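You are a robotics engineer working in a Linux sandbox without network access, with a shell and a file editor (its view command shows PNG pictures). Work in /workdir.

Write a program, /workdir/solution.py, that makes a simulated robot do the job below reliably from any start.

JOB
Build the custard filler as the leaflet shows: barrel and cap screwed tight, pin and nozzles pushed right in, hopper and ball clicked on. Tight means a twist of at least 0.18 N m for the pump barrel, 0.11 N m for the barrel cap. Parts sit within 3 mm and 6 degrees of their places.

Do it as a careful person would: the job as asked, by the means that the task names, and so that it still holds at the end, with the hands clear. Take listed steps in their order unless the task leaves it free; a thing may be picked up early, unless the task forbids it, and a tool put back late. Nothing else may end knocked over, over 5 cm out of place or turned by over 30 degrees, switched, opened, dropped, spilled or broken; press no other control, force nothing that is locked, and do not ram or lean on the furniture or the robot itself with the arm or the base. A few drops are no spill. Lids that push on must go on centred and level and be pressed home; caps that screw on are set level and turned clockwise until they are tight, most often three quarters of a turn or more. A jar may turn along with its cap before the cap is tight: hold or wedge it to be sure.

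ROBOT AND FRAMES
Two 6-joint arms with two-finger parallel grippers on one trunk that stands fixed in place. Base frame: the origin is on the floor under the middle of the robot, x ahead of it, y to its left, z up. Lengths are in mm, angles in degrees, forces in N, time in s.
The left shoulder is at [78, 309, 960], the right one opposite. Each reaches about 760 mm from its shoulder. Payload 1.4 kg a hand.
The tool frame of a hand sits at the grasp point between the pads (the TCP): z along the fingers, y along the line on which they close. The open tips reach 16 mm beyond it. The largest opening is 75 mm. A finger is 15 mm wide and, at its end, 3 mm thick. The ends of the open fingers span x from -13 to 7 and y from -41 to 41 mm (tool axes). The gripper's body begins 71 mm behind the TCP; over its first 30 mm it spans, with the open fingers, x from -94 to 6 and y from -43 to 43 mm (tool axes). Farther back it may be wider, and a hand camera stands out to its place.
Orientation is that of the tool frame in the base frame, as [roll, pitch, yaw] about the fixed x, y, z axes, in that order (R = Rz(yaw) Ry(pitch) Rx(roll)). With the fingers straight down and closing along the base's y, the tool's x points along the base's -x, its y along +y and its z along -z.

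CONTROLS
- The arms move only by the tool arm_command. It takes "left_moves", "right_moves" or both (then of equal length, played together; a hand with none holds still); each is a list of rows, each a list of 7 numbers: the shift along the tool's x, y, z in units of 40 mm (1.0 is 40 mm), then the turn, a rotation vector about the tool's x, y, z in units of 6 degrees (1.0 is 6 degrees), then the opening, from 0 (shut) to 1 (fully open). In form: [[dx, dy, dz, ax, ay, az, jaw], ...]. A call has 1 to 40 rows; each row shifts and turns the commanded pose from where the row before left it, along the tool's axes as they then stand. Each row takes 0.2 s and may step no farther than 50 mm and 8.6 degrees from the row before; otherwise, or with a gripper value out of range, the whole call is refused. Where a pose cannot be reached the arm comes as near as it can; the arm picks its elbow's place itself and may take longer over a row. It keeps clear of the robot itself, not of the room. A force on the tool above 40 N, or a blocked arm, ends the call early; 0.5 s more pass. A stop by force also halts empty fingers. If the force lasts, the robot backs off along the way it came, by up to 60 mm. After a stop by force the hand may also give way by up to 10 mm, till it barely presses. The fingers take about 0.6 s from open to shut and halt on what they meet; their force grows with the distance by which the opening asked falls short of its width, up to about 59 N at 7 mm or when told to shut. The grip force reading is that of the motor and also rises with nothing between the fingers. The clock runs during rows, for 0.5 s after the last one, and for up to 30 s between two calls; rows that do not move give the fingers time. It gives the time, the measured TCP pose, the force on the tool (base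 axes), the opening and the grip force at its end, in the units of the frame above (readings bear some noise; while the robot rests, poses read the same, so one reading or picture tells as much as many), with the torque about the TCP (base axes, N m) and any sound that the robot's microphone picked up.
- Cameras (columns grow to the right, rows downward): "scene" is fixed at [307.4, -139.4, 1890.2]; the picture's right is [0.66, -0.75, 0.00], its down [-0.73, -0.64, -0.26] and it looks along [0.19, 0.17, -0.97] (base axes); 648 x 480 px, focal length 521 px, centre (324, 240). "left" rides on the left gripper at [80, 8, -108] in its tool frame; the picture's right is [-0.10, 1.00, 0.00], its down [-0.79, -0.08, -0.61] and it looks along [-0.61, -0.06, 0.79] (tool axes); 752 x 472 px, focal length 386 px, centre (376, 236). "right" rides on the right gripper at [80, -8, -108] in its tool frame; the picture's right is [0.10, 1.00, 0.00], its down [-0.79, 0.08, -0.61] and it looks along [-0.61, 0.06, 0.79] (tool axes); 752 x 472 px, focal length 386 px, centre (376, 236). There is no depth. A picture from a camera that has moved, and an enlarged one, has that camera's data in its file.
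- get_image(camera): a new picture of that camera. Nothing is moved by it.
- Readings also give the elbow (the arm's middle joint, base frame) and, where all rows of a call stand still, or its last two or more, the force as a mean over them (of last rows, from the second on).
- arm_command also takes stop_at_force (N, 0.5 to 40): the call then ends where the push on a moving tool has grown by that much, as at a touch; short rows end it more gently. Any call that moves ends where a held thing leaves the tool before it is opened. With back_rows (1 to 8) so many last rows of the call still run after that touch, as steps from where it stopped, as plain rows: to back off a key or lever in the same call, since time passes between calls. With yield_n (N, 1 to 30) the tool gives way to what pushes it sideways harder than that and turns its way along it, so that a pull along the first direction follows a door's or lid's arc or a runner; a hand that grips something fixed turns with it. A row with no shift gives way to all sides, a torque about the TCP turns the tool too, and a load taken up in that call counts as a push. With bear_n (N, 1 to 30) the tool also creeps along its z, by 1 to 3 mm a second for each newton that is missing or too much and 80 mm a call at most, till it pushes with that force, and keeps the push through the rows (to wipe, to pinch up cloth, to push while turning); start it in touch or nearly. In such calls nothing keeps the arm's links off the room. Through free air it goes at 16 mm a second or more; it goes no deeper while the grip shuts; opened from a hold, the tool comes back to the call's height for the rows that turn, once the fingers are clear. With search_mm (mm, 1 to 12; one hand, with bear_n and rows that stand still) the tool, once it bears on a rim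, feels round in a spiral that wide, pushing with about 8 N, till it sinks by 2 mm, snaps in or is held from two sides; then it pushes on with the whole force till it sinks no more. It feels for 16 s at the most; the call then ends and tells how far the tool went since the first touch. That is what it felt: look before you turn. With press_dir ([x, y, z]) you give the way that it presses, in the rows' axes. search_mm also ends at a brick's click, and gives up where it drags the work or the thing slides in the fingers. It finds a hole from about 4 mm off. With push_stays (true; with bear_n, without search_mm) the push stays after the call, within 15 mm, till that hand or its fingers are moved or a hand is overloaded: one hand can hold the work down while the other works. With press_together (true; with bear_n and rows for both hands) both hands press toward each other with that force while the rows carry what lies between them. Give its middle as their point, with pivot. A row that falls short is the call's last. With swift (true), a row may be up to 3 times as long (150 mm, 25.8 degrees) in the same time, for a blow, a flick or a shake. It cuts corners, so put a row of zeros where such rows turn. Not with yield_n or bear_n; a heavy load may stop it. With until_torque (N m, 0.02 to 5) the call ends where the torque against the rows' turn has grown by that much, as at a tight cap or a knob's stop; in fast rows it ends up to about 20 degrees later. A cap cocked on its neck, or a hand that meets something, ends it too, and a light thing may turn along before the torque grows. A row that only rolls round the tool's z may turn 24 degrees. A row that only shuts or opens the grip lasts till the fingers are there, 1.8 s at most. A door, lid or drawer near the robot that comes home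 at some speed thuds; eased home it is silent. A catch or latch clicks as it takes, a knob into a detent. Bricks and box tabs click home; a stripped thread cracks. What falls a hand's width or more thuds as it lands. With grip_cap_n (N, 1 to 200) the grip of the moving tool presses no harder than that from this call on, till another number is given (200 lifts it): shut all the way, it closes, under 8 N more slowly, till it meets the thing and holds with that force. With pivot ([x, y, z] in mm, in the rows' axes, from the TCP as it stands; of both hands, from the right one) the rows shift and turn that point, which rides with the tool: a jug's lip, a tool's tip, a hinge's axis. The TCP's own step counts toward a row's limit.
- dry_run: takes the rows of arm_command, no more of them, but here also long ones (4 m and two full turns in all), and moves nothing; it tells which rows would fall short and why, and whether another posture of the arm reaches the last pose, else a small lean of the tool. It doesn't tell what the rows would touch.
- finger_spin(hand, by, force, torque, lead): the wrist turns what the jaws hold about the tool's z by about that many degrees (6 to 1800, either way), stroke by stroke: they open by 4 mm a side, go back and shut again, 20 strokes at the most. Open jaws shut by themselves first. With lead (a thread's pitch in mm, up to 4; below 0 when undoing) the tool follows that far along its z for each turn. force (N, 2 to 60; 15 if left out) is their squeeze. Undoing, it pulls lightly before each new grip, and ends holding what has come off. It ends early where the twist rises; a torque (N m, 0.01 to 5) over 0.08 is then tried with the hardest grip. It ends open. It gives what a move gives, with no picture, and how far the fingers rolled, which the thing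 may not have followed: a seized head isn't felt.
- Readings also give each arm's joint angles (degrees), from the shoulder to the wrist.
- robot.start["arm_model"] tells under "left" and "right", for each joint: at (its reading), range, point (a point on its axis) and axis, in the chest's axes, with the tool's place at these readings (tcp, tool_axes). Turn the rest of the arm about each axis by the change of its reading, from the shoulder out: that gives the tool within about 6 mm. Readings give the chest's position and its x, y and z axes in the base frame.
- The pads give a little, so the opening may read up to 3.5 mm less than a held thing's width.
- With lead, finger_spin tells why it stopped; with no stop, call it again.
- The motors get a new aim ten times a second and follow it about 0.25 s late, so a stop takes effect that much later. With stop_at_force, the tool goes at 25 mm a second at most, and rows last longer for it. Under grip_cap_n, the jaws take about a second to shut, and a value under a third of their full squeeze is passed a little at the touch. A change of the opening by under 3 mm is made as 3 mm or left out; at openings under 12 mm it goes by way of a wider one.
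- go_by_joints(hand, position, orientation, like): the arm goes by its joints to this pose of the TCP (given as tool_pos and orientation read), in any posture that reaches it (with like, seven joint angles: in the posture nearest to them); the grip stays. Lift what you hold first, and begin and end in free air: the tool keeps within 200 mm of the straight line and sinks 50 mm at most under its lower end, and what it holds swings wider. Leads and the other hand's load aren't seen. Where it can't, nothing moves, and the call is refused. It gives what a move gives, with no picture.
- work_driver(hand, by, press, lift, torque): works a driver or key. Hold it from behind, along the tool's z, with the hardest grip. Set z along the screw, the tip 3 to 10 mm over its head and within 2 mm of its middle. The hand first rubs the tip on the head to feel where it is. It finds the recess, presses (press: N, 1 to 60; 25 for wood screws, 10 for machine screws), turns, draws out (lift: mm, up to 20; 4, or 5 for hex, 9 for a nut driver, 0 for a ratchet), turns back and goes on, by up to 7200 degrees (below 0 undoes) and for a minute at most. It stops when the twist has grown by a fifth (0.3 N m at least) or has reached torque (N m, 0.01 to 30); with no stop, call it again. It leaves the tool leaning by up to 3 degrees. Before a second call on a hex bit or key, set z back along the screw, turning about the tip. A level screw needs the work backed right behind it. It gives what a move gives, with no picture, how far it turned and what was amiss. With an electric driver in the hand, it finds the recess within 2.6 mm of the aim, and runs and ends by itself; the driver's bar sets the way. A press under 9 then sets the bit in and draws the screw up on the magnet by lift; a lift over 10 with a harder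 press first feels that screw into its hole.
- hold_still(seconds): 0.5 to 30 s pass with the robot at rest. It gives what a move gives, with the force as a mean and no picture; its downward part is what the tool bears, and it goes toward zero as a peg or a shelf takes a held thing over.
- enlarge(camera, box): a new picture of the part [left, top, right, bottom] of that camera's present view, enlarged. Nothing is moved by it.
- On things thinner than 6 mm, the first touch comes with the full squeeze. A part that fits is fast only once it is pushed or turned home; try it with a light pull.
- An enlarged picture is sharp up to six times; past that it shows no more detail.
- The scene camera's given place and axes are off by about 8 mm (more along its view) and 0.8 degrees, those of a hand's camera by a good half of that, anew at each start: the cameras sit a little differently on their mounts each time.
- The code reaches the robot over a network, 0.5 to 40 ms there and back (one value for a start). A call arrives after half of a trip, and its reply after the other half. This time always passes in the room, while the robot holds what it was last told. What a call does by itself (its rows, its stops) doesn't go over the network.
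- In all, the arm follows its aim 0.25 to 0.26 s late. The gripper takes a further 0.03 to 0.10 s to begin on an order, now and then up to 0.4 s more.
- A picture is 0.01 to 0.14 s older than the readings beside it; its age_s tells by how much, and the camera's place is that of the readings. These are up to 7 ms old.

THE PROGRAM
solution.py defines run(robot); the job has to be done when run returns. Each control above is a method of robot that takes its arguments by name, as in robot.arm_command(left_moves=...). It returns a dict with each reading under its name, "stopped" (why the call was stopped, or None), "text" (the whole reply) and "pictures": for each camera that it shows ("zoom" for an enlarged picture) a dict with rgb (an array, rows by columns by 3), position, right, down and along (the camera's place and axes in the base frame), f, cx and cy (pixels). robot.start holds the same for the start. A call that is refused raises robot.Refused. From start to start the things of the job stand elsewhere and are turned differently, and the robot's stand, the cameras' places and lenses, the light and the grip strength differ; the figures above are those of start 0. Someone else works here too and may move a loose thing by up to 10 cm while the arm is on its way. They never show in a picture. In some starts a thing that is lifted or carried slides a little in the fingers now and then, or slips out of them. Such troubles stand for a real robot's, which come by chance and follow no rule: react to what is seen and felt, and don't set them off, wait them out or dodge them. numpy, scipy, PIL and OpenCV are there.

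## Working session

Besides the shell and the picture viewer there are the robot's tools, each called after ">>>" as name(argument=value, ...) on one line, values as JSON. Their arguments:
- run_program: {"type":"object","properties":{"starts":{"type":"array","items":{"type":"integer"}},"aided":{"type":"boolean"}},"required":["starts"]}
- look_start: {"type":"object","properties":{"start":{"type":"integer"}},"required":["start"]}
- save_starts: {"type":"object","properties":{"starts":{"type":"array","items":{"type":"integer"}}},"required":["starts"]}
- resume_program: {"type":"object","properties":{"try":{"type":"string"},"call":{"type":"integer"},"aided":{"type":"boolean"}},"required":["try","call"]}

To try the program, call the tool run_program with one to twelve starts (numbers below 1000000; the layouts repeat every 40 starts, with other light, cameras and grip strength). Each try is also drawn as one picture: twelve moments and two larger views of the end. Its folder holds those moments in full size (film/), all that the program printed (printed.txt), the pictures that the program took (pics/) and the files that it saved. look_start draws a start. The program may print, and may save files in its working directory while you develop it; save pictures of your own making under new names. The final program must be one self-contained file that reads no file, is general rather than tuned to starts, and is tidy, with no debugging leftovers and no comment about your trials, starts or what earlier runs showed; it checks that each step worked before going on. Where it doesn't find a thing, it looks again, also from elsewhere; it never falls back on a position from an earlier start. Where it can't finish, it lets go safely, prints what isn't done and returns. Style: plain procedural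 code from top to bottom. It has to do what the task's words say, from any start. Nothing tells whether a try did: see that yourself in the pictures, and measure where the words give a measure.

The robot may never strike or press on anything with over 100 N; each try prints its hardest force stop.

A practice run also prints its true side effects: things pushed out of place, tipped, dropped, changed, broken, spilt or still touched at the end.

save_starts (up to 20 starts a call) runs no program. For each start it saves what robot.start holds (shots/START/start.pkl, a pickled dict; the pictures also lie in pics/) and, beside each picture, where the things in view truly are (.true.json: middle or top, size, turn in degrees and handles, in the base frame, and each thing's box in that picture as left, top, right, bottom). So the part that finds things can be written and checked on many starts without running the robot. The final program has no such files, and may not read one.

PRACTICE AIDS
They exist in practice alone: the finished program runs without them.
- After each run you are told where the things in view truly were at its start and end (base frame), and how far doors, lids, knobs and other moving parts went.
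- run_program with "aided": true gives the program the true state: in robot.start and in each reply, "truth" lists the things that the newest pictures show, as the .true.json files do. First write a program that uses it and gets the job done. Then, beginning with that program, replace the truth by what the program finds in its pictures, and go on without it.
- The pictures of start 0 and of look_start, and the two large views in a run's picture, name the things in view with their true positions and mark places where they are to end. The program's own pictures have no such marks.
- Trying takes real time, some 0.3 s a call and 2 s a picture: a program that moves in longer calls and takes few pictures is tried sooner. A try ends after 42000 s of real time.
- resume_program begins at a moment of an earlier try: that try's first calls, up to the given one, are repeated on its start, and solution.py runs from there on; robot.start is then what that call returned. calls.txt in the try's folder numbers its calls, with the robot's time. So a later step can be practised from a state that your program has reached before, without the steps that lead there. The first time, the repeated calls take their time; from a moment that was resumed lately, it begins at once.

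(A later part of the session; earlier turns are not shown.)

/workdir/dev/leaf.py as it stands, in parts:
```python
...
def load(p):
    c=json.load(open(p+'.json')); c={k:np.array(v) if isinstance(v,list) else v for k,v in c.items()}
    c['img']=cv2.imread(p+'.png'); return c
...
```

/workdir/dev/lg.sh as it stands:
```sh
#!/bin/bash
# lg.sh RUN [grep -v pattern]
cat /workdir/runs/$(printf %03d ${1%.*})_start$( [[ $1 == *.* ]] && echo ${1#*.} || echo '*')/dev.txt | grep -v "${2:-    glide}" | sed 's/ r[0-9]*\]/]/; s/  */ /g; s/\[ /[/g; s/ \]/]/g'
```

```bash
cd /workdir/dev; cat src/d_arm.py
```

```text
# ---------------------------------------------------------------- the robot and the room

SIDE, OTHER = {'left': 1, 'right': -1}, {'left': 'right', 'right': 'left'}
LOWEST, HIGHEST = np.array([[-148, -88, 29, -88, 2, -118], [173, 118, 175, 88, 178, 118]])
FOREARM, CROOK = np.hypot(245, 60), np.degrees(np.arctan2(60, 245))
STIFFNESS = np.radians([80, 80, 80, 10, 10, 10])  # N m for each degree that a joint is short of its aim
FRICTION_LAG = np.array([0.27, 0.85, 0.55, 0.5, 0.4, 0.45])
STRAIN = 172  # an aim much farther than this from the tool counts as a blocked arm
BACKLASH = np.array([0.17, 0, 0, 0, 0.12, 0])
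HOME = np.array([-20, -8, 100, 80, 90, 0.0])
STAND = [box(-90, 190, -420, 420, 825, 895), tube(30, 0, 895, 1900, shift([-20, 0, 0])),
         *[tube(55, 0, 895, 1050, shift([60, y, 0])) for y in (-300, 300)]]

KNUCKLE = [(7.9, 0, -13), (7.9, 6.4, -13), (-29.5, 0, -12), (-29.5, 3, -13)]
HEEL = [(8.7, 0, -56), (8.7, 24, -56), (-39, 0, -27), (-39, 24, -56)]
FINGER = [KNUCKLE + [(7.2, 0, 15.5), (7.2, 2.2, 14.2), (-4.7, 0, 16.5), (-4, 2.2, 15.5)],
          KNUCKLE + HEEL + [(8.7, 18, -42.6)], HEEL + [(-94, 0, -43), (-94, 0, -56), (-94, 24, -56)]]
FINGERS = {side: [hull(np.array(piece) * [1, side, 1]) for piece in FINGER] for side in (1, -1)}
PALM = box(-95, 9, -62, 62, -101, -55)
FINGER_POINTS = np.unique(np.vstack([outline(FINGERS[1][:1], Z, 8)[0], outline(FINGERS[1][1:], Z, 22)[0],
                                     *FINGER]).round(), axis=0)
HAND_BALLS = np.array([(x, y, -83, 14) for x in range(-82, 0, 19) for y in (-31, -10, 10, 31)]
                      + [(-44, 0, -120, 44), (-44, 0, -166, 44), (85, 0, -114, 26), (55, 0, -128, 16), (25, 0, -138, 16)])
FINGER_EDGES = [[(7.22, 2.11, 14.13), (7.88, 6.34, -12.82), (8.67, 17.89, -42.58)],
                [(-4.7, -0.11, 16.44), (-16.85, -0.15, 2.89), (-28.4, 0.45, -11.04), (-38.96, 0.57, -26.72)],
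                [(7.22, 2.11, 14.13), (6.76, 0, 15.3), (-4.7, -0.11, 16.44)]]

# What the program knows. world: the poses of the body and the board, of the loose parts, and (in the body's frame)
# of the fitted ones. arms: each arm's aim, readings and calibration, and what it holds.
controls = None
world = {}
arms = {}


def links(hand, joints):
    """The frames that the six joints carry, and last the tool's; the joints' axes are in joint_axes."""
    joints = np.asarray(joints, float) - [0, 0, 90, 0, 90, 0]
    origins = [(60, 300 * SIDE[hand], 960), (20, 0, 0), (0, 0, 264), (245, 0, 60), (74, 0, 0), (0, 0, 0)]
    frames = [np.eye(4)]
    for k, (origin, axis) in enumerate(zip(origins, joint_axes(hand))):
        frames.append(frames[-1] @ shift(origin) @ turn(axis, joints[..., k]))
    return frames[1:] + [frames[-1] @ shift([166.3, 0, -44]) @ turn(Y, 90)]


def joint_axes(hand):
    return [-SIDE[hand] * Z, Y, Y, Y, SIDE[hand] * Z, -SIDE[hand] * X]


def joints_for(hand, tool):
    """The joint angles for a pose of the tool. Out of reach, the elbow comes out a little past its limit."""
    side = SIDE[hand]
    x, y, z, position = np.moveaxis(tool[..., :3, :], -1, 0)
    wrist = position - 166.3 * z - 44 * x - [60, 300 * side, 960]
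    heading = np.arctan2(wrist[..., 1], wrist[..., 0])
    ahead = np.stack([np.cos(heading), np.sin(heading), 0 * heading], -1)
    pitch = np.arctan2((z * ahead).sum(-1), z[..., 2]) % (2 * np.pi)
    yaw = np.arcsin(np.cross(ahead, z)[..., 2].clip(-1, 1))
    out, up = length(wrist[..., :2]) - 20 - 74 * np.sin(pitch), wrist[..., 2] - 74 * np.cos(pitch)
    elbow = np.arccos(((out ** 2 + up ** 2 - 264 ** 2 - FOREARM ** 2) / (2 * 264 * FOREARM)).clip(-1, 0.977))
    shoulder = np.arctan2(out, up) - np.arctan2(FOREARM * np.sin(elbow), 264 + FOREARM * np.cos(elbow))
    top = np.sin(pitch)[..., None] * Z - np.cos(pitch)[..., None] * ahead
    roll = np.arctan2((top * y).sum(-1), -(top * x).sum(-1))
    angles = [-side * heading, shoulder, elbow, pitch - shoulder - elbow, side * yaw, -side * roll]
    return np.degrees(np.stack(angles, -1)) + [0, 0, CROOK, -CROOK, 90, 0]


def room_in_joints(joints):
    """How far the joints are from their limits."""
    return np.minimum(joints - LOWEST, HIGHEST - joints).min(-1)


def tool_of(hand):
    return links(hand, arms[hand]['joints'] + arms[hand]['offsets'])[-1]


def hand_shape(gap):
    return [PALM] + [solid for side in (1, -1) for solid in placed(FINGERS[side], shift([0, side * gap / 2, 0]))]


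def arm_balls(frames):
    """The middles and radii of balls that cover the forearm, the wrist and the hand without its fingers."""
    balls = [(2, (245 * k / 6, 0, 60 * k / 6, 42)) for k in range(7)] + [(3, (35, 0, 50, 40)), (3, (74, 0, 62, 40))]
    balls += [(6, ball) for ball in HAND_BALLS]
    middles = np.stack([frames[k][..., :3, :] @ [*ball[:3], 1] for k, ball in balls], -2)
    return middles, np.array([ball[3] for _, ball in balls])


def arm_shape(hand, joints, gap, margin=0):
    """The shape of a forearm and its hand."""
    frames = links(hand, joints)
    balls = [placed([sphere(radius + margin, radius + margin)], shift(middle - (radius + margin) * Z))[0]
             for middle, radius in zip(*arm_balls(frames))]
    return balls + placed(hand_shape(gap), frames[6])


def things(without=()):
    """The shape of the body and of all parts that stand about or are fitted."""
    poses = {**world['loose'], **{name: world['body'] @ seat for name, seat in world['fitted'].items()}}
    shape = [] if 'body' in without else placed(BODY, world['body'])
    return shape + [solid for name, at in poses.items() if name not in without
                    for solid in placed(kind(name)['shape'], at)]


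def clearance(hand, joints, gap, shape, load=np.zeros((0, 3)), touch=False):
    """For each posture: how far the arm, and a load (points in the tool's frame), keep from a shape and the room.

    Fingertips that are to touch something only count when they go into it.
    """
    frames = links(hand, joints)
    fingers = FINGER_POINTS + [0, gap / 2, 0]
    local, (middles, radii) = np.vstack([fingers, fingers * [1, -1, 1], load]), arm_balls(frames)
    points = np.hstack([middles, local @ frames[6][:, :3, :3].transpose(0, 2, 1) + frames[6][:, None, :3, 3]])
    other_arm = arms[OTHER[hand]]['stays'] or [box(-100, 300, *np.sort(-SIDE[hand] * np.array([220, 460])), 915, 1350)]
    on_board = carried(inverse(world['board']), points)
    leaflet = np.maximum(180 + 0.3 * on_board[..., 2] - on_board[..., 1], on_board[..., 2] - 300)
    gaps = np.minimum.reduce([distance(shape + world['unseen'] + STAND, points, 80), on_board[..., 2], leaflet,
                              distance(other_arm, points, 100) - 20])
    tips = np.r_[0 * radii, local[:, 2] >= 0] * touch
    return (gaps + tips * (18 + 3 * gaps) - np.r_[radii, np.zeros(len(local))]).min(1)


# ---------------------------------------------------------------- moving
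# The joints are springs with friction. Each move therefore aims a little past its goal, by the lag that the joint
# last showed in that direction, and a push is made by aiming as far past the contact as the force takes.

def note(reply):
    """Takes in the readings of a reply."""
    world['snaps'] += 'snap' in str(reply.get('heard'))
    for hand, arm in arms.items():
        rotation = Rotation.from_euler('xyz', reply[hand + '_orientation'], degrees=True).as_matrix()
        angles = np.delete(reply[hand + '_joint angles'], 2)
        # The pose reading is finer than the angle readings, except where the elbow is almost straight.
        errors = untwist(inverse(links(hand, angles + np.eye(7, 6))[-1]) @ pose(rotation, reply[hand + '_tool_pos']))
        errors *= [0.4, 0.4, 0.4, 1, 1, 1]
        slopes = errors[6] - errors[:6]
        arm['read'] = angles + np.linalg.solve(slopes @ slopes.T + np.eye(6), slopes @ errors[6])
        arm['joints'] = np.clip(arm.get('joints', arm['read']), arm['read'] - BACKLASH, arm['read'] + BACKLASH)
        arm['gap'] = reply[hand + '_finger_gap']
        arm['force'] = np.array(reply.get(hand + '_mean force') or reply[hand + '_force'])
        arm['torque'] = np.array(reply[hand + '_ft_torque'])
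    return reply


def set_aim(hand, joints):
    """Goes to a posture close by with the absolute command, after which the arm's aim is known exactly."""
    tool = links(hand, joints)[-1]
    angles = Rotation.from_matrix(tool[:3, :3]).as_euler('xyz', degrees=True)
    note(controls.go_by_joints(hand=hand, position=tool[:3, 3].tolist(), orientation=angles.tolist()))
    arms[hand].update(aim=np.array(joints), aim_known=True, rested=False)


def on_aim(hand):
    """In free air: whether the arm follows its aim as it should."""
    return arms[hand]['aim_known'] and np.abs(arms[hand]['aim'] - arms[hand]['read']).max() < 2.5


def play(hand, aims, **options):
    """Runs through the aims (joint angles), a row for each. Gives the last reply."""
    arm, path = arms[hand], [arms[hand]['aim']]
    arm['rested'] = False
    for aim in np.clip(aims, LOWEST - 5 * np.eye(6)[2], HIGHEST):
        step = untwist(inverse(links(hand, path[-1])[-1]) @ links(hand, aim)[-1])
        path.extend(np.linspace(path[-1], aim, int(max(length(step[:3]) / 44, length(step[3:]) / 7.8)) + 2)[1:])
    tools = links(hand, path)[-1]
    rows = np.c_[untwist(inverse(tools[:-1]) @ tools[1:]) / [40, 40, 40, 6, 6, 6], [arm['jaw'] / 75] * (len(path) - 1)]
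    for first in range(0, len(rows), 40):
        reply = note(controls.arm_command(**{hand + '_moves': rows[first:first + 40].tolist()}, **options))
        if reply['stopped']:
            for either in arms.values():  # a stop drops the aims of both arms
                either.update(aim=either['read'], aim_known=False)
            return reply
        arm['aim_known'] &= 'out of reach' not in reply['text']
    arm['aim'] = path[-1]
    return reply


def resting(hand):
    """The aim that leaves each joint where it is, in the middle of what its friction holds."""
    return arms[hand]['read'] + (arms[hand]['lag'][0] - arms[hand]['lag'][1]) / 2


def relax(hand):
    """Takes any push off."""
    arm = arms[hand]
    play(hand, np.linspace(arm['aim'], resting(hand), 8 if np.abs(arm['aim'] - arm['read']).max() > 5 else 2)[1:])


def open_jaw(hand, opening):
    if arms[hand]['held']:
        relax(hand)
    arms[hand].update(jaw=min(opening, 75), held=None)
    play(hand, [arms[hand]['aim']])


def shut_jaw(hand, force):
    play(hand, [resting(hand)])
    arms[hand]['jaw'] = 0
    play(hand, [arms[hand]['aim']], grip_cap_n=force)


def follow(hand, path, learn=False):
    """Moves along true postures, leading each joint by its lag. In free air it can learn the lags on the way.

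    Most of a change in the lag comes from the arm's weight, which helps a joint one way as much as it hinders it the other.
    """
    arm = arms[hand]
    path = np.vstack([arm['joints'], path - arm['offsets']])
    steps, moving = np.diff(path, axis=0), np.abs(path - path[0]).max(0) > 0.12
    ways = np.where(np.abs(steps) > 0.01, np.sign(steps), np.sign(path[-1] - path[0]))
    aims = path[1:] + ways * (np.where(ways > 0, *arm['lag']) + BACKLASH)
    reply = play(hand, np.where(moving, [*aims, aims[-1]], resting(hand)))
    if learn and on_aim(hand):
        way = ways[-1] * moving * (np.maximum(np.abs(path[-1] - path[0]), ways[-1] * (arm['joints'] - path[0])) > 0.6)
        change = np.clip((arm['aim'] - arm['read']) * way, -1.5, 2.5) - np.where(way > 0, *arm['lag'])
        arm['lag'] += (0.125 * np.abs(way) + 0.525 * np.array([way, -way])) * change
    return reply


def glide(hand, goal, speed=60, learn=False):
    """Moves the tool in a straight line."""
    start = tool_of(hand)
    step = untwist(inverse(start) @ goal)
    count = int(max(length(step[:3]), 4 * length(step[3:])) / (0.2 * speed)) + 1
    follow(hand, joints_for(hand, np.array([start @ twist(step * k / count) for k in range(1, count + 1)])), learn)
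    arm = arms[hand]; log('    glide', (joints_for(hand, goal) - joints_for(hand, start)).round(1), 'err', (joints_for(hand, goal) - arm['joints'] - arm['offsets']).round(2), 'aim-read', (arm['aim'] - arm['read']).round(2), 'L' * learn)  #dev


def settle(hand, goal, way=-Z):
    """Comes to rest at a pose after a short run-up in every joint, ready to go on along way."""
    arm = arms[hand]
    if not on_aim(hand):
        log('RESYNC', (arms[hand]['aim'] - arms[hand]['read']).round(1))  #dev
        set_aim(hand, arm['read'])
    joints = joints_for(hand, goal)
    run_up = joints - joints_for(hand, shift(-12 * way) @ goal)
    run_up = np.where(run_up < -0.02, -1, 1) * np.maximum(np.abs(run_up), [0.45, 0.8, 0.8, 0.8, 0.8, 0.8])
    for _ in range(3):
        follow(hand, np.linspace(arm['joints'] + arm['offsets'], joints - run_up, 3)[1:], learn=True)
        log('    runup', ((joints - arm['joints'] - arm['offsets']) / run_up).round(1), arm['lag'][:, 1:4].round(1).tolist())  #dev
        if ((joints - arm['joints'] - arm['offsets']) / run_up)[1:4].min() > 0.4:
            break
    glide(hand, goal, 35, learn=True)


def descend(hand, goal):
    """Comes down to a pose. On the last bit the joints already bear on their friction, and follow one to one."""
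    arm = arms[hand]
    glide(hand, shift(5 * Z) @ goal, 40)
    play(hand, [arm['aim'] + joints_for(hand, goal) - arm['joints'] - arm['offsets']] * 2)


def levers(hand, point):
    """How far a point of the hand moves for a degree of each joint, and about which axes it turns."""
    frames = links(hand, arms[hand]['joints'] + arms[hand]['offsets'])
    axes = np.array([frame[:3, :3] @ axis for frame, axis in zip(frames, joint_axes(hand))])
    return np.radians(np.cross(axes, point - np.array(frames[:6])[:, :3, 3])), axes


def trim(hand, point, target):
    """Sets the wrist so that the shoulder alone will bring a point of the tool down onto a target.

    Joints at rest stay stuck, which makes this finer than a move of the whole arm.
    """
    arm, extra = arms[hand], np.zeros(6)
    for count in range(7):
        here = carried(tool_of(hand), point)
        moves, needed = levers(hand, here)[0], np.zeros(6)
        needed[[1, 3, 4]] = np.linalg.solve(moves[[1, 3, 4]].T, target - here)
        misses = length(moves[:, :2]) * np.abs(needed) * [0, 0, 0, 1, 1, 0]
        log('    trim', (needed * length(moves[:, :2]))[3:5].round(2), (here - target)[2].round(1))  #dev
        if misses.max() < 0.5 + 0.1 * count:
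            return
        if count == 0:
            ways = np.where(needed < 0, -1, 1)
            lags = np.where(ways > 0, *arm['lag']) + BACKLASH
        extra += 0.5 * needed * (count > 0) * (misses > 0.45)
        goal = arm['joints'] + needed + extra
        aims = [goal - ways * (lags + 0.8)] * 2 + [goal + ways * lags] * 2
        play(hand, np.where(misses > 0.45, aims, resting(hand)))


def push(hand, tool, point, forces, **options):
    """Aims at a pose of the tool, and past it by what it takes to push at a point with each force in turn."""
    arm, joints = arms[hand], joints_for(hand, tool)
    ways = np.clip(20 * (joints_for(hand, shift(forces[0] / length(forces[0])) @ tool) - joints), -1, 1)
    bends = np.asarray(forces) @ np.degrees(levers(hand, point)[0]).T / 1000 / STIFFNESS
    return play(hand, joints - arm['offsets'] + ways * np.where(ways > 0, *arm['lag']) + bends, **options)


def raised(hand, force, more):
    """A push's present force, raised by more as far as that can be done before the arm counts as blocked."""
    aim, tool = links(hand, [arms[hand]['aim'], arms[hand]['read']])[-1][:, :3, 3]
    return min(force + more, force * STRAIN / length(aim - tool), 36) if arms[hand]['aim_known'] else force - 1


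def backward(tool):
    """The level direction from the fingers toward the camera's side."""
    direction = (tool[:3, 0] - tool[:3, 2]) * [1, 1, 0]
    return direction / length(direction)


def load_of(hand):
    arm = arms[hand]
    return carried(arm['grip'], kind(arm['held'])['skin']) if arm['held'] else np.zeros((0, 3))


def route(hand, goal):
    """Postures that lead to a goal posture clear of everything, going up and over where need be.

    A load is kept over the board as far as that can be done.
    """
    arm, shape, load = arms[hand], things(), load_of(hand)
    nodes = [arm['joints'] + arm['offsets'], goal]
    ends = links(hand, nodes)[-1]
    end_room = clearance(hand, nodes, arm['gap'], shape, load)
    cruise = world['board'][2, 3] + 125 + length(load).max(initial=20).clip(None, 70)  # over the tallest loose part
    for tool, posture in zip(ends, list(nodes)):
        inward = ([60, 300 * SIDE[hand], 0] - tool[:3, 3]) * [1, 1, 0]
        for up in (0, 40, 90, 150, 220):
            for aside in (0 * Z, 0.12 * inward, 0.3 * inward, -0.3 * inward, 60 * backward(tool),
                          (45 + up / 2) * SIDE[hand] * Y)[up == 0:]:
                nodes.append(np.clip(joints_for(hand, shift(up * Z + aside) @ tool), LOWEST + 3, HIGHEST - 3))
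        nodes.append(np.r_[posture[0], HOME[1:]])
    tools, gaps = links(hand, nodes)[-1], {}
    overboard = np.maximum(0, -110 - carried(inverse(world['board']), tools[:, :3, 3])[:, 1]) * bool(arm['held'])

    def span(a, b):
        return length(tools[a, :3, 3] - tools[b, :3, 3]) + 2 * np.abs(nodes[a] - nodes[b]).max()

    def free(a, b, widening, climb):
        """Whether the way climbs enough from both ends, and is clear by a margin that widens with the distance from them."""
        joints = np.linspace(nodes[a], nodes[b], int(span(a, b) / 18) + 2)
        points = links(hand, joints)[-1][:, :3, 3]
        offsets = points[:, None] - ends[:, :3, 3]
        if any(points[:, 2] < np.minimum(cruise, (ends[:, 2, 3] - 15 + climb * length(offsets[..., :2])).min(1))):
            return False
        if (a, b) not in gaps:
            gaps[a, b] = clearance(hand, joints, arm['gap'], shape, load)
        return all(gaps[a, b] >= np.minimum(26, (end_room - 2 + widening * length(offsets)).min(1)))

    for demands in ((0.15, 0.6), (0.06, 0.6), (0.06, 0.25), (0, 0.25)):
        queue, reached = [(0, 0, [0])], set()
        while queue:
            _, so_far, way = heapq.heappop(queue)
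            if way[-1] in reached or (way[1:] and not free(*sorted(way[-2:]), *demands)):
                continue
            if way[-1] == 1:
                return [nodes[k] for k in way]
            reached.add(way[-1])
            for k in set(range(len(nodes))) - reached:
                cost = so_far + span(way[-1], k) + 30 + 8 * overboard[k] * (k != 1)
                heapq.heappush(queue, (cost + 1.5 * span(k, 1), cost, way + [k]))
    raise Trouble('there is no free way for the %s arm' % hand)


def travel(hand, goal):
    """Goes to a pose of the tool, or to a posture, by a free way. The other arm goes home first, unless it has to stay."""
    arm, other = arms[hand], arms[OTHER[hand]]
    if not other['home'] and not other['stays']:
        travel(OTHER[hand], HOME)
    if not on_aim(hand):
        log('RESYNC', (arm['aim'] - arm['read']).round(1))  #dev
        set_aim(hand, arm['read'])
    posture = goal if goal is HOME else joints_for(hand, goal)
    if room_in_joints(posture) < -2:
        raise Trouble('the %s arm cannot reach where it has to go' % hand)
    stops, path = route(hand, posture), []
    for a, b in zip(stops, stops[1:]):
        step = untwist(inverse(links(hand, a)[-1]) @ links(hand, b)[-1])
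        count = int(max(length(step[:3]) / 30, length(step[3:]) / 5.5, np.abs(b - a).max() / 7)) + 2
        share = np.arange(1, count + 1) / count
        path.extend(a + np.outer(share - np.sin(2 * np.pi * share) / 10, b - a))
    arm['home'] = False
    reply = follow(hand, np.array(path))
    if reply['stopped']:
        raise Trouble('the %s arm %s' % (hand, reply['stopped']))
    arm['home'] = goal is HOME
```

```bash
cd /workdir/dev; ./lg.sh 82.27 "grep -v -e glide -e runup -e trim" | tail -50 | cut -c1-260; sed -n 1,226p src/f_planning.py
```

```text
[1050 1515s] PUSH 12 [-0.1 -16.6 0.1 -0.1 -0.2 0.2] [-12.19 -1.25 0.48] 30
[1051 1521s] rock [-0.2 -10.8 0.5 0.5 0.2 -0.1]
[1054 1522s] fit body [1053] q 0.62 d [-0.1 1. 0.1 -0.1 -0. -0.2]
[1054 1522s] fit body [1053, 1054] q 0.62 d [0.1 -0.6 0.5 0.1 0.1 0.2]
[1054 1522s] fit nozzle [1054] q 0.49 d [0. 0. 0. 0. -0. 0.]
[1054 1522s] fit nozzle [1054] q 0.61 d [-0. 0.2 -0. -0. 0.2 0.]
[1054 1522s] look nozzle 1 [-0.2 -10.8 -0.1 0.3 0.1 -0.1] verr 
[1054 1522s] PUSH 16 [-0.2 -10.8 -0.1 0.3 0.1 -0.1] [-13.91 -0.7 -1.72] 31
[1055 1528s] rock [0.3 -5.7 0.2 0.5 0.1 -0.3]
[1058 1529s] fit body [1057] q 0.63 d [0.5 1. -0.1 0.1 -0.1 -0.2]
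[1058 1529s] fit body [1057, 1058] q 0.61 d [-0. -0.6 0.4 -0. 0. 0.1]
[1058 1529s] fit nozzle [1058] q 0.49 d [-0. -0. 0. -0. 0. -0.]
[1058 1529s] fit nozzle [1058] q 0.62 d [0.2 0.2 -0.3 -0. 0.3 -0.]
[1058 1529s] look nozzle 1 [-0.2 -6.1 -0. 0.2 0.2 -0.1] verr 
[1058 1529s] PUSH 16 [-0.2 -6.1 -0. 0.2 0.2 -0.1] [-14.49 -1.08 -1.77] 30
[1059 1535s] rock [-0. -1. 0. 0.5 0.2 -0.2]
[1062 1537s] fit body [1061] q 0.60 d [0.1 0.9 -0.4 0. -0.1 -0.1]
[1062 1537s] fit body [1061, 1062] q 0.63 d [-0.2 -0.8 0.5 -0.1 0.2 -0.]
[1062 1537s] fit nozzle [1062] q 0.54 d [-0. -0. 0. -0. 0. -0.]
[1062 1537s] fit nozzle [1062] q 0.65 d [0.1 0.2 -0.2 -0. 0.2 -0.]
[1062 1537s] look nozzle 1 [-0. -1.1 -0.1 0.3 0.2 -0.] verr 
[1062 1537s] PUSH 16 [-0. -1.1 -0.1 0.3 0.2 -0.] [-14.65 -1.28 -2.04] 30
[1063 1543s] rock [0.1 1. -0.4 0.1 -0.2 0.1]
[1066 1544s] fit body [1065] q 0.57 d [0.2 0.9 -1. -0.1 -0.6 -0.1]
[1066 1544s] fit body [1065, 1066] q 0.62 d [0.2 0. 0.5 0.2 0.5 0.1]
[1066 1544s] fit nozzle [1066] q 0.51 d [-0. -0. 0. -0. 0. -0.]
[1066 1544s] fit nozzle [1066] q 0.62 d [-0. 0.2 0.1 0. 0.1 0.]
[1066 1544s] look nozzle 1 [-0.2 0.2 0. -0.2 -0.1 0.] verr 
[1066 1544s] PUSH 16 [-0.2 0.2 0. -0.2 -0.1 0.] [-16.85 -1.34 -0.19] 29
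[1067 1550s] rock [-0.3 0.4 -0. -0.2 -0.1 0.]
[1070 1551s] fit body [1069] q 0.61 d [-0.2 0.5 -0.3 0.1 -0.1 -0.1]
[1070 1551s] fit body [1069, 1070] q 0.62 d [-0. -0.6 0.5 -0.2 0.1 0.1]
[1070 1551s] fit nozzle [1070] q 0.60 d [-0. -0. 0. -0. 0. -0.]
[1070 1551s] fit nozzle [1070] q 0.62 d [-0. 0.1 0. -0. -0.1 0.]
[1070 1551s] look nozzle 1 [-0.1 0.6 -0.2 -0. -0.2 0.1] verr 
[1070 1551s] PUSH 16 [-0.1 0.6 -0.2 -0. -0.2 0.1] [-17.79 -1.96 0.6] 28
[1073 1556s] glide [0. -0.6 -6. 6.6 0. 0.] err [-0. -0.6 -5.96 6.57 -0. -0.] aim-read [-0.1 -1.98 -5.97 6.53 -0.03 0.03] 
[1073 1556s] RESYNC [-0.1 -2. -6. 6.5 -0. 0.]
[1073 1556s] TROUBLE it found no way there; nothing moved 
[1073 1556s] STATE trouble
[1074 1557s] TROUBLE it found no way there; nothing moved 
[1074 1557s] STATE trouble
[1075 1558s] TROUBLE it found no way there; nothing moved 
[1075 1558s] STATE trouble
[1076 1559s] TROUBLE it found no way there; nothing moved 
[1076 1559s] STATE trouble
[1077 1561s] TROUBLE it found no way there; nothing moved 
[1077 1561s] STATE trouble
[1078 1562s] TROUBLE it found no way there; nothing moved 
[1078 1562s] STATE trouble
# ---------------------------------------------------------------- choosing grasps

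FINGERTIP, FINGER_CORNER = np.array([1, 0, 15.0]), np.array([7, 0, 15.5])
PLATE_SPOTS = [(x, y, 12) for y in (-115, -60) for x in (-105, -70, -40, -15)]

# The leaflet's order, and each part's seat in the body's frame.
SEATS = {'ring 1': (INLET, 0, 61.5), 'ring 2': (PUMP, 0, 61.5), 'cone 1': (INLET, 0, 70), 'cone 2': (PUMP, 0, 70),
         'barrel': (PUMP, 0, 69.5), 'spring': (PUMP, 0, 82), 'piston': (PUMP, 0, 112), 'cap': (PUMP, 0, 135),
         'collar': (PUMP, 0, 153), 'handle': (0, 0, 194), 'pin': (0, -15.7, 194), 'ball': (118.2, 0, 202),
         'tray': (60, -92, 12), 'nozzle 1': (35, -56, 43.6), 'nozzle 2': (85, -56, 43.6),
         'hopper': (INLET, 0, 69.5), 'lid': (INLET, 0, 171)}

# pinches: where the lowest corner of the fingers may take the part. headings: which way they may point in its frame.
# steepest: how far they may tilt. width: across the pinch. squeeze: the grip's force.
# entry: how far from its seat the part comes to the mouth. lean: how it leans there. step: how far aside it tries
# if it sticks there. bite: how far past the mouth it counts as inside. play: how far off its line it may then seem.
# drop: how far from its seat it is let go. mate: the part that it goes into or onto.
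# fit: whether it is loose, pushed in or pressed till it snaps. tight: the twist that it is screwed to.
HANDLING = {
    'ring': dict(pinches=[(x, 0, 6.5) for x in (-21, 21)], width=6, squeeze=12, entry=20.5, lean=8, bite=1.8, drop=15),
    'cone': dict(pinches=[(0, 0, 14)], width=12, squeeze=20, entry=12, drop=1),
    'barrel': dict(pinches=[(0, 0, 50)], width=44, squeeze=20, entry=12.5, drop=6, tight=0.18),
    'spring': dict(pinches=[(0, 0, 17)], width=32, squeeze=10, entry=63, bite=8, play=8, step=2.8, drop=49,
                   mate='barrel'),
    'piston': dict(pinches=[(0, 0, 52)], width=12, squeeze=25, entry=33, play=5, step=2, drop=2, mate='barrel'),
    'cap': dict(pinches=[(0, 0, 3)], width=55.5, squeeze=25, entry=36, play=13, drop=6, mate='piston', tight=0.11),
    'collar': dict(pinches=[(0, 0, 3)], width=26, squeeze=25, entry=32, play=13, drop=3, mate='piston'),
    'handle': dict(pinches=[(118.3, 0, 9.5)], headings=(70, 90, 110, 250, 270, 290), width=8, squeeze=60, entry=20,
                   lean=10, play=12, drop=0),
    'pin': dict(pinches=[(0, 2.2, -4.5)], steepest=34, width=17.5, squeeze=60, entry=42, drop=14, fit='push'),
    'ball': dict(pinches=[(0, 0, 4)], width=32, squeeze=60, entry=16, bite=2.5, play=6, drop=0.5, mate='handle',
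                 fit='snap'),
    'tray': dict(pinches=[(x, 0, 7) for x in (-48.7, 48.7)], headings=(90, 270), width=2.4, squeeze=30, entry=5,
                 lean=7, play=5, drop=1),
    'nozzle': dict(pinches=[(0, -10.5, -7)], width=19.8, squeeze=60, entry=23, lean=8, bite=0.2, play=2.6, drop=0, fit='push'),
    'hopper': dict(pinches=[(x, 0, 86) for x in (-50.7, 50.7)], steepest=66, width=3.4, squeeze=40, entry=12.5, drop=1.5),
    # The hopper only clicks on under a push along its middle, which it gets through the lid's knob.
    'lid': dict(pinches=[(0, 0, 15)], width=23, squeeze=30, entry=8, play=5, drop=1, mate='hopper', fit='snap'),
}


# The handle has play in its fork, the ball moves it, and the tray has play in its frame: how well they are centred.
TOLERANCES = dict(handle=(1.6, 3, 2), ball=(9, 1.2, 2.5), tray=(1.4, 1.4, 2))

# For parts that lie awkwardly: where the middle of the pads may take them, and how far they may lean when set upright.
RESCUES = dict(hopper=([(x, 0, 99) for x in (-50.7, 50.7)], 10), handle=([(118.3, 0, 16)], 30), collar=([(0, 0, 7)], 45),
               cone=([(0, 0, 18)], 30), pin=([(0, -7, 0)], 0), nozzle=([(0, -8, 0)], 0), piston=([(0, 0, 50)], 30),
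               spring=([(0, 0, 18)], 33), barrel=([(0, 0, 52)], 20))


def grasp_at(pinch, heading, tilt, upright):
    """The tool's pose for a pinch. The more the fingers are tilted, the deeper they take an upright part."""
    tool = pointing(heading, tilt) @ shift(-FINGERTIP - upright * np.clip((tilt - 10) / 5, 0, 6) * X)
    return shift(pinch - Z * carried(tool, FINGER[0])[:, 2].min()) @ tool


for key, part in KIT.items():
    part.update(headings=(90,), steepest=54, lean=0, bite=4, play=3.5, step=1.2, mate=None, fit='loose', tight=0)
    part.update(HANDLING[key], way=Y if part['axis'] is Y else -Z)
    ways = list(itertools.product(part['pinches'], part['headings'], range(-22 if part['axis'] is Y else -2, part['steepest'] + 1, 4)))
    part['grasps'] = np.array([grasp_at(*way, part['axis'] is not Y) for way in ways])
    part['slant'] = np.array([abs(tilt - 20) / 150 for _, _, tilt in ways])
    # Steep fingers lie along the hopper's round rim as a chord. They only serve to fetch it from far off.
    part['steep'] = np.array([max(0, tilt - 34) * (key == 'hopper') for _, _, tilt in ways])
    part['grasps'] = shift(np.outer(part['steep'], [0, 0.6, 0.25])) @ part['grasps']
    if part['axis'] is Y:
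        part['turns'] = turn(Y, np.arange(-60, 61, 5))
    else:
        part['turns'] = turn(Z, np.arange(0, 360, 6 if part['axis'] is Z else 180 if key == 'tray' else 360))
    if key in ('spring', 'collar', 'barrel'):  # both ends are alike
        flip = shift((part['edges'][:, 2].min() + part['edges'][:, 2].max()) * Z) @ turn(X, 180)
        part['turns'] = np.vstack([part['turns'], part['turns'] @ flip])
    if key in RESCUES:
        pads, most = RESCUES[key]
        tilts = range(-40, 41, 10) if key == 'hopper' else range(-130, 131, 10)
        ways = list(itertools.product(pads, (90,) if part['axis'] is Z else (90, 270), tilts))
        part['rescues'] = np.array([shift(pad) @ pointing(*way) @ shift([-1, 0, -11]) for pad, *way in ways])
        leans = turn(part['rescues'][:, :3, 1] * np.array([[np.clip(tilt - np.clip(tilt, -10, 30), -most, most)]
                                                           for _, _, tilt in ways]))
        part['leans'] = np.array([inverse(part['foot']) @ grounded(part, lean) for lean in leans])


def ease(hand, tools, gap, shape):
    """How well the arm can pass through each row of tool poses: above 0 if it can, and about 1 if with ease."""
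    joints = joints_for(hand, tools)
    room = np.minimum((room_in_joints(joints) - 2) / 18, (joints[..., 2] - 22) / 45).min(-1)  # a bent elbow is steadier
    free, possible = np.full(room.shape, -1.0), (room > 0) & (tools[..., 0, 2, 2] < -0.25)
    if possible.any():
        gaps = clearance(hand, joints[possible].reshape(-1, 6), gap, shape, touch=True)
        free[possible] = (gaps.reshape(possible.sum(), -1).min(1) - 2) / 12
    return np.minimum(room, free).clip(None, 1) + 0.03 * (room + free).clip(None, 5) * (np.minimum(room, free) > 0)


def pushing_hand():
    """The hand on the pump's side. It pushes the pin and the nozzles in, and leaves the free plate to the other."""
    return max(SIDE, key=lambda hand: SIDE[hand] * world['body'][1, 0])


def touches(spots):
    """The tool's poses, in the body's frame, in which the free hand's shut fingers bear on some spots, and their eases."""
    tools = np.array([shift(spot) @ pointing(*way) @ shift(-FINGER_CORNER)
                      for spot, *way in itertools.product(spots, range(-60, 241, 10), (0, 15, 30, 38, 45))])
    eases, overhead = (ease(OTHER[pushing_hand()], shift(np.outer(heights, Z)) @ world['body'] @ tools[:, None], 0, things())
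                       for heights in ([0, 30], [70, 110]))
    return tools, np.where(eases > 0, eases * (0.8 + 0.2 * overhead.clip(-1, 1)), -9)


def helper_aside():
    """The shape of the free hand's arm when it holds the plate's corner, with a margin, and the ease of that hold."""
    helper, (holds, eases) = OTHER[pushing_hand()], touches(PLATE_SPOTS[:1])
    best = np.argmax(2 * eases.clip(None, 0.7) + holds[:, 0, 2])
    return arm_shape(helper, joints_for(helper, world['body'] @ holds[best]), 0, 20), eases[best]


def reach(name, at, seated=False, grasps=None):
    """For each hand and grasp: the ease of holding a part at a pose, and that pose with the part turned for it."""
    part = kind(name)
    steps = np.outer([part['drop'], part['entry'] + 10], -at[:3, :3] @ part['way']) if seated else np.outer([0, 45], Z)
    poses, shape = at @ part['turns'], things([name])
    tools = shift(steps) @ (poses @ (part['grasps'] if grasps is None else grasps)[:, None])[:, :, None]
    most = np.full(2, np.inf)
    if seated and part['fit'] == 'push':  # one hand pushes, and leaves the other room to hold the body
        helper, room = helper_aside()
        shape, most = shape + helper, np.array([1.5 * room if hand == pushing_hand() else -1 for hand in SIDE])
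    eases = np.array([ease(hand, tools, min(75, part['width'] + (8 if seated else 18)), shape) for hand in SIDE])
    eases = np.minimum(eases, most[:, None, None])
    if seated:
        eases[:, part['steep'] > 0] = -1
    level = 1 - np.abs(tools[:, :, 0, 2, 1]) * (0.4 if seated else 0.8)
    eases = np.where(eases > 0, eases * level, -1)
    return eases.max(-1), poses[eases.argmax(-1)]


def best_grasp(name, source, target):
    """Of two reaches: the least ease, the hand, the tool's pose in the part's frame, and the part's two poses."""
    least = np.minimum(source[0], target[0])
    worth = np.where(least > 0, least + 0.2 * (source[0] + target[0]) - kind(name)['slant'] - kind(name)['steep'] / 15, -9)
    k = np.unravel_index(worth.argmax(), worth.shape)
    return least[k], list(SIDE)[k[0]], kind(name)['grasps'][k[1]], source[1][k], target[1][k]


def free_places(name, lies=(), yaws=(-20, 0, 20)):
    """Poses on the board where a part could be set down, upright or lying in one of the given ways."""
    part, taken = kind(name), placed(things([name]) + world['cradles'], inverse(world['board']))

    def room(poses):
        skins = np.array([carried(at, part['skin']) for at in poses])
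        return np.minimum(distance(taken, skins) - 15, -distance([BOARD], skins * [1, 1, 0] - 50 * Z)).min(1)

    spots = np.mgrid[-440:460:20, -160:130:20, 0:1].reshape(3, -1).T
    spots = spots[peaks(spots, room(shift(spots) @ part['foot']), 60, 20)]
    poses = np.array([shift(spot) @ turn(Z, yaw) @ lie for spot in spots for lie in (part['foot'], *lies)
                      for yaw in ((0,) if part['axis'] is Z and lie[2, 2] > 0.9 else yaws)]).reshape(-1, 4, 4)
    return world['board'] @ poses[room(poses) > -5] if len(poses) else poses


def plan_rescue(name, target):
    """For a part that lies awkwardly: chooses the first of up to three moves after which a grasp takes it to its seat."""
    part = kind(name)
    source = reach(name, world['loose'][name], grasps=part['rescues'])
    for places in (free_places(name), free_places(name, [lie for lie in part['lies'] if lie[2, 2] < 0.9], range(0, 360, 30))):
        upright = places[:, 2, 2] > 0.9
        leans = np.where(upright[:, None, None, None], part['leans'], np.eye(4))
        takes = np.array([reach(name, place, grasps=part['rescues'])[0] for place in places])
        leaves = [reach(name, place, grasps=lean @ part['rescues']) for place, lean in zip(places, leans)]
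        eases = np.array([leave[0] for leave in leaves]) * (1 - 0.5 * length(leans[:, None, :, :2, 2]))
        onward = np.array([best_grasp(name, reach(name, place), target)[0] if good else -1
                           for place, good in zip(places, upright)])
        for _ in range(3):
            worth = np.minimum(np.minimum(source[0], eases), onward[:, None, None]) + 0.02 * (source[0] + eases)
            place, *k = np.unravel_index(worth.argmax(), worth.shape)
            if worth.max() > 0.12:
                log('  rescue', name, _, worth.max().round(2), k, pretty(inverse(world['board']) @ places[place]))  #dev
                return (list(SIDE)[k[0]], part['rescues'][k[1]], source[1][k[0], k[1]], inverse(leans[place, k[1]]),
                        leaves[place][1][k[0], k[1]])
            onward = np.minimum(np.minimum(takes[:, None], eases).max((2, 3)), onward).max(1)
    return None


def plan(name, goal):
    """Chooses how to take a part to its seat or, where no one grasp does that well, to a free place on the way.

    Gives the hand, the grasp, the part's pose for it, a change of the part's frame that makes it fit where it is to go,
    and the free place or None. Gives None if the part is out of reach.
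    """
    source, target = reach(name, world['loose'][name]), reach(name, goal, True)
    least, *choice, end = best_grasp(name, source, target)
    best = 3 * least, *choice, inverse(end) @ goal, None
    for place in free_places(name) if least < 0.25 and source[0].max() > 0 else ():
        between = reach(name, place)
        first, *choice, end = best_grasp(name, source, between)
        second = best_grasp(name, between, target)[0]
        worth = min(first, second) + 0.2 * second - length(place[:3, 3] - world['loose'][name][:3, 3]) / 2000
        best = max(best, (worth if min(first, second) > 0 else -1, *choice, np.eye(4), end), key=lambda result: result[0])
    log('  grasp', name, best[1], 'tilt', round(np.degrees(np.arccos(-best[2][2, 2]))), round(best[0], 2), best[-1] is None) if best[0] > 0 else 0  #dev
    return best[1:] if best[0] > 0 else plan_rescue(name, target) if 'rescues' in kind(name) else None


def front_ease(body):
    """With the body at a pose: the ease of fitting the hardest of the parts that go in from the front."""
    kept, names, eases = dict(world), list(SEATS), []
    for name in (name for name in names if kind(name)['way'] is Y):
        world.update(body=body, loose={}, fitted={before: shift(SEATS[before]) for before in names[:names.index(name)]})
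        eases.append(reach(name, body @ shift(SEATS[name]), True)[0].max())
    world.update(kept)
    return min(eases)


def plan_strokes(name):
    """Chooses the hand and the grasp that can turn a fitted part farthest. Gives the tool's poses in the part's frame."""
    post = placed([box(-24, 21, -25, 25, 61, 215)], world['body'])  # with a margin, since the body turns if it is brushed
    part, shape, best = kind(name), things([name]) + post, (0, None, [])
    holds = turn(Z, np.arange(354, -1, -6)) @ part['grasps'][:, None]
    for hand in SIDE:
        tools = (world['body'] @ shift(SEATS[name]) @ holds)[:, :, None]
        for row, eases in zip(holds, ease(hand, tools, part['width'] + 10, shape)):
            first = eases.argmin()
            for good, run in itertools.groupby(np.roll(np.arange(len(row)), -first), lambda k: eases[k] > 0.3):
                run = list(run)
                best = max(best, (good * eases[run].clip(0, 0.7).sum(), hand, row[run]), key=lambda result: result[0])
    if len(best[2]) < 4:
        raise Trouble('there is no room to turn the %s' % name)
    return best[1:]


VERBOSE = True; log = print  #dev
```

```bash
cd /workdir/dev; cat wrap.py | head -120; grep -n -E "^ *(10[3-7][0-9])[ :]" /workdir/runs/082_start27/calls.txt | cut -c1-200 | tail -22
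```

```text
"""dev wrapper: logs calls, draws fits, saves state for resuming"""
import os, sys, pickle, time, traceback, glob, json
import numpy as np, cv2
import main as m, dv
class Rob:
    def __init__(s,robot,n=0): s.r=robot; s.start=robot.start; s.Refused=robot.Refused; s.n=n; s.t=robot.start.get('time',0); s.log=[]; s.truth=robot.start.get('truth')
    def __getattr__(s,name):
        def f(**k):
            r=getattr(s.r,name)(**k)
            if name!='dry_run': s.n+=1
            s.t=r.get('time',s.t)
            if r.get('truth'): s.truth=r['truth']
            if r.get('stopped'): log('STOPPED',r['stopped'])
            for l in r.get('text','').split('\n'):
                if any(w in l for w in ('sound','hear','click','thud','crack','leant')): log('SOUND',l)
            for p in r.get('pictures',{}).values():
                p['n']=s.n
                if name in('get_image','enlarge'): os.makedirs('my',exist_ok=True); cv2.imwrite('my/%d.png'%s.n,p['rgb'][...,::-1],[cv2.IMWRITE_PNG_COMPRESSION,1])
            s.log.append((s.n,name,k,{a:b for a,b in r.items() if a!='pictures'}))
            return r
        return f
T0=time.time()
def log(*a):
    with open('dev.txt','a') as f: print('[%d %.0fs r%.0f]'%(m.controls.n,m.controls.t,time.time()-T0),*a,file=f)
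def name_of(shape):
    return 'body' if shape is m.BODY else next((k for k,v in m.KIT.items() if v['shape'] is shape),'other')
def pretty(T): return m.untwist(T).round(1)
FITS=[]; quiet=[0]
def hook():
    fit=m.fit
    def fit2(pictures,shape,guess,frame,spread,blockers=()):
        at,q=fit(pictures,shape,guess,frame,spread,blockers)
        if not quiet[0]:
            log('  fit',name_of(shape),[p.get('n') for p in pictures],'q %.2f'%q,'d',m.untwist(m.inverse(frame)@at@m.inverse(guess)@frame).round(1))
            FITS.append(([{k:v for k,v in p.items() if k in('n','f','cx','cy','pose','hand')} for p in pictures],name_of(shape),shape,guess,frame,spread,blockers,at,q))
        return at,q
    m.fit=fit2
    for fn in ('search','find_body'):
        def w(f,fn):
            def g(*a,**k):
                quiet[0]+=1
                try: r=f(*a,**k)
                finally: quiet[0]-=1
                log(' ',fn,a[1:2],'%.2f'%r[1],None if r[0] is None else pretty(m.inverse(m.world.get('board',np.eye(4)))@r[0]))
                if a and r[0] is not None and r[1]>0.5: FITS.append(([{k:v for k,v in p.items() if k in('n','f','cx','cy','pose','hand')} for p in a[0]],a[1],m.kind(a[1])['shape'],r[0],r[0],None,m.things([a[1]]),r[0],r[1]))
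                return r
            return g
        setattr(m,fn,w(getattr(m,fn),fn))
    m.log=log; m.save=save; m.truth=truth; m.pretty=pretty
def save(tag):
    w={k:v for k,v in m.world.items() if k!='cameras'}; w['cameras']={c:{a:b for a,b in p.items() if a!='rgb'} for c,p in m.world['cameras'].items()}
    pickle.dump((w,m.arms),open('state_%d.pkl'%m.controls.n,'wb')); log('STATE',tag)
def truth(*names):
    t={}
    for x in m.controls.truth or []: t.setdefault(x['name'],[]).append(x)
    if 'filler body' not in t: return
    b=t['filler body'][0]; B=m.shift(b['centre'])@m.turn(m.Z,b['yaw'])@m.shift([-2.5,45,-103])
    key={'tray':'drip','lid':'hopper top','ball':'ball'}
    names=[key.get(n.split()[0],n.split()[0]) for n in names]
    log('TRUTH body',b['centre'],b['yaw'],b['tilt'],[(x['name'],(m.carried(m.inverse(B),x['centre'])).round().astype(int).tolist(),round(x['yaw']-b['yaw']),x['tilt']) for n in t for x in t[n] if n!='filler body' and abs(m.carried(m.inverse(B),x['centre'])[0])<140 and (not names or any(w in n for w in names))])
def begin(robot,resume=None):
    m.controls=Rob(robot,resume[1] if resume else 0); hook()
    if resume:
        w,a=pickle.load(open(glob.glob('/workdir/runs/%03d_start%s/state_%d.pkl'%(resume[0],resume[2] if len(resume)>2 else '*',resume[1]))[0],'rb')); m.world.update(at_work=True,snaps=0,clicked=set(),cradles=[],body_lost=False,done=list(w['fitted']),body_in_scene=w['board']); m.world.update(w); m.arms.update(a); [(x.setdefault('stays',[]),x.setdefault('lean',np.eye(4))) for x in a.values()]; m.world['body']=m.twist(m.untwist(m.world['body']))
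def end():
    pickle.dump(FITS,open('fits.pkl','wb')); pickle.dump(m.controls.log,open('log.pkl','wb'))
def guarded(f):
    try: f()
    except Exception: log(traceback.format_exc()); print(traceback.format_exc()[-200:])
    finally: end()
NAMES={'ring':'seal ring','cone':'valve cone','barrel':'pump barrel','spring':'return spring','piston':'piston','cap':'barrel cap','collar':'dose collar','handle':'pump handle','pin':'pivot pin','ball':'ball grip','tray':'drip catcher','nozzle':'filling nozzle','hopper':'custard hopper','lid':'hopper top'}
def centre(name):
    p=m.outline(m.kind(name)['shape'],np.array([300.,200,100]),1)[0]; c=(p.min(0)+p.max(0))/2
    if name=='lid': c[2]=15
    return c
def verr_of(tr,name,at):
    """measured minus true centre, body frame; at is in the body frame"""
    b=[x for x in tr or [] if x['name']=='filler body']; c=[x for x in tr or [] if x['name']==NAMES[name.split()[0]]]
    if not b or not c: return ''
    B=m.shift(b[0]['centre'])@m.turn(m.Z,b[0]['yaw'])@m.shift([-2.5,45,-103])
    return min((m.carried(at,centre(name))-m.carried(m.inverse(B),x['centre']) for x in c),key=m.length).round(1)
def verr(name,at): return 'verr %s'%verr_of(m.controls.truth,name,at)
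m.verr=verr
def compare(name,tag):
    at=m.inverse(m.world['body'])@m.world['loose'][name]; tr=m.controls.truth or []
    c=[x for x in tr if x['name']==NAMES[name.split()[0]]]; p=m.carried(m.world['loose'][name],centre(name))
    c=min(c,key=lambda x:m.length(x['centre']-p),default=None); ax=m.world['loose'][name][:3,1 if m.kind(name)['axis'] is m.Y else 2]
    log('CMP',tag,name,'est',p.round(),'tilt',round(np.degrees(np.arccos(ax[2]))),'head',round(np.degrees(np.arctan2(ax[1],ax[0]))),'true',c and (c['centre'],c['tilt'],c['yaw']))
def drop_test(name,where,height,rescue=True):
    log('DROPTEST',name,where,height)
    try:
        hand,place=m.pick(name); arm=m.arms[hand]
        rng=np.random.default_rng(m.controls.n)
        spots=[m.carried(m.world['body'],[x,-80,0]) for x in (-60,-20,60,0)] if where=='plate' else sorted([p[:3,3] for p in m.free_places(name,yaws=(0,))],key=lambda p:m.length(p-m.held_pose(hand)[:3,3])+rng.random()*150)
        for s in spots:
            tool=m.shift(s+height*m.Z-m.held_pose(hand)[:3,3])@m.tool_of(hand); j=m.joints_for(hand,tool)
            if m.room_in_joints(j)>3 and m.clearance(hand,[j],arm['gap'],m.things(),m.load_of(hand))[0]>8: m.travel(hand,tool); break
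        near=m.carried(m.held_pose(hand),m.kind(name)['middle']); log('drop at',near.round())
        m.let_go(hand); save('dropped '+name)
        m.find_again(name,near); compare(name,'found'); save('found '+name)
        for k in range(4*rescue):
            hand,place=m.pick(name)
            if place is None: log('RESCUED',name,k); m.put_aside(hand); break
            m.set_down(hand,place); m.snap(hand); compare(name,'set')
    except Exception:
        log('FAILED',name,traceback.format_exc()[-300:]); save('failed')
        try:
            m.ease_off()
            for hand in m.SIDE:
                if m.arms[hand]['held']: m.let_go(hand)
        except Exception: log(traceback.format_exc()[-300:])
1058:1058 1530.0 s enlarge
1059:1059 1535.4 s arm_command
1060:1060 1536.7 s hold_still
1061:1061 1536.9 s get_image
1062:1062 1537.3 s enlarge
1063:1063 1542.6 s arm_command
1064:1064 1543.9 s hold_still
1065:1065 1544.1 s get_image
1066:1066 1544.5 s enlarge
1067:1067 1549.8 s arm_command
1068:1068 1551.1 s hold_still
1069:1069 1551.3 s get_image
1070:1070 1551.7 s enlarge
1071:1071 1554.0 s arm_command
1072:1072 1555.0 s arm_command
1073:1073 1556.0 s arm_command
1074:1074 1557.2 s arm_command
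1075:1075 1558.3 s arm_command
1076:1076 1559.4 s arm_command
1077:1077 1560.6 s arm_command
1078:1078 1561.8 s arm_command
1079:1079 1563.0 s arm_command
```

```bash
cd /workdir/dev; python3 - <<'E'
import pickle,re
L=pickle.load(open('/workdir/runs/082_start27/log.pkl','rb'))
for n,name,k,r in L:
    t=r.get('text','')
    if 'other arm' in t or 'out of reach' in t or 'itself' in t:
        ls=[l for l in t.split('\n') if 'other arm' in l or 'out of reach' in l or 'itself' in l]
        print(n,name,list(k)[:1],r.get('stopped'),[l[:330] for l in ls])
E
```

```text
1071 arm_command ['right_moves'] None ['right hand out of reach, approached as far as the arm can: row 5 (row 5: the arm would meet the other arm; short by 5.0 mm and 1.0 degrees)']
1072 arm_command ['left_moves'] None ['left hand out of reach, approached as far as the arm can: row 1 (row 1: the arm would meet the other arm; short by 20.0 mm and 5.0 degrees)']
1073 arm_command ['left_moves'] None ['left hand out of reach, approached as far as the arm can: row 1 (row 1: the arm would meet the other arm; short by 21.0 mm and 1.0 degrees)']
```

```bash
cd /workdir/dev; python3 - <<'E'
import pickle,re,glob
for f in sorted(glob.glob('/workdir/runs/0[5-8]*/log.pkl')):
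    try: L=pickle.load(open(f,'rb'))
    except Exception as e: continue
    hits=[(n,list(k)[:1]) for n,name,k,r in L if 'other arm' in r.get('text','')]
    if hits: print(f,len(L),hits[:6])
E
grep -c "holding" /workdir/runs/0[6-8]*/dev.txt | awk -F: '{s+=$2} END {print s}'; free -m; df -h /workdir | tail -1
```

```text
/workdir/runs/082_start27/log.pkl 1079 [(1071, ['right_moves']), (1072, ['left_moves']), (1073, ['left_moves'])]
62
               total        used        free      shared  buff/cache   available
Mem:            3984         405        3269          13         548        3579
Swap:              0           0           0
/dev/vda        252G  8.9G   73G  11% /
```

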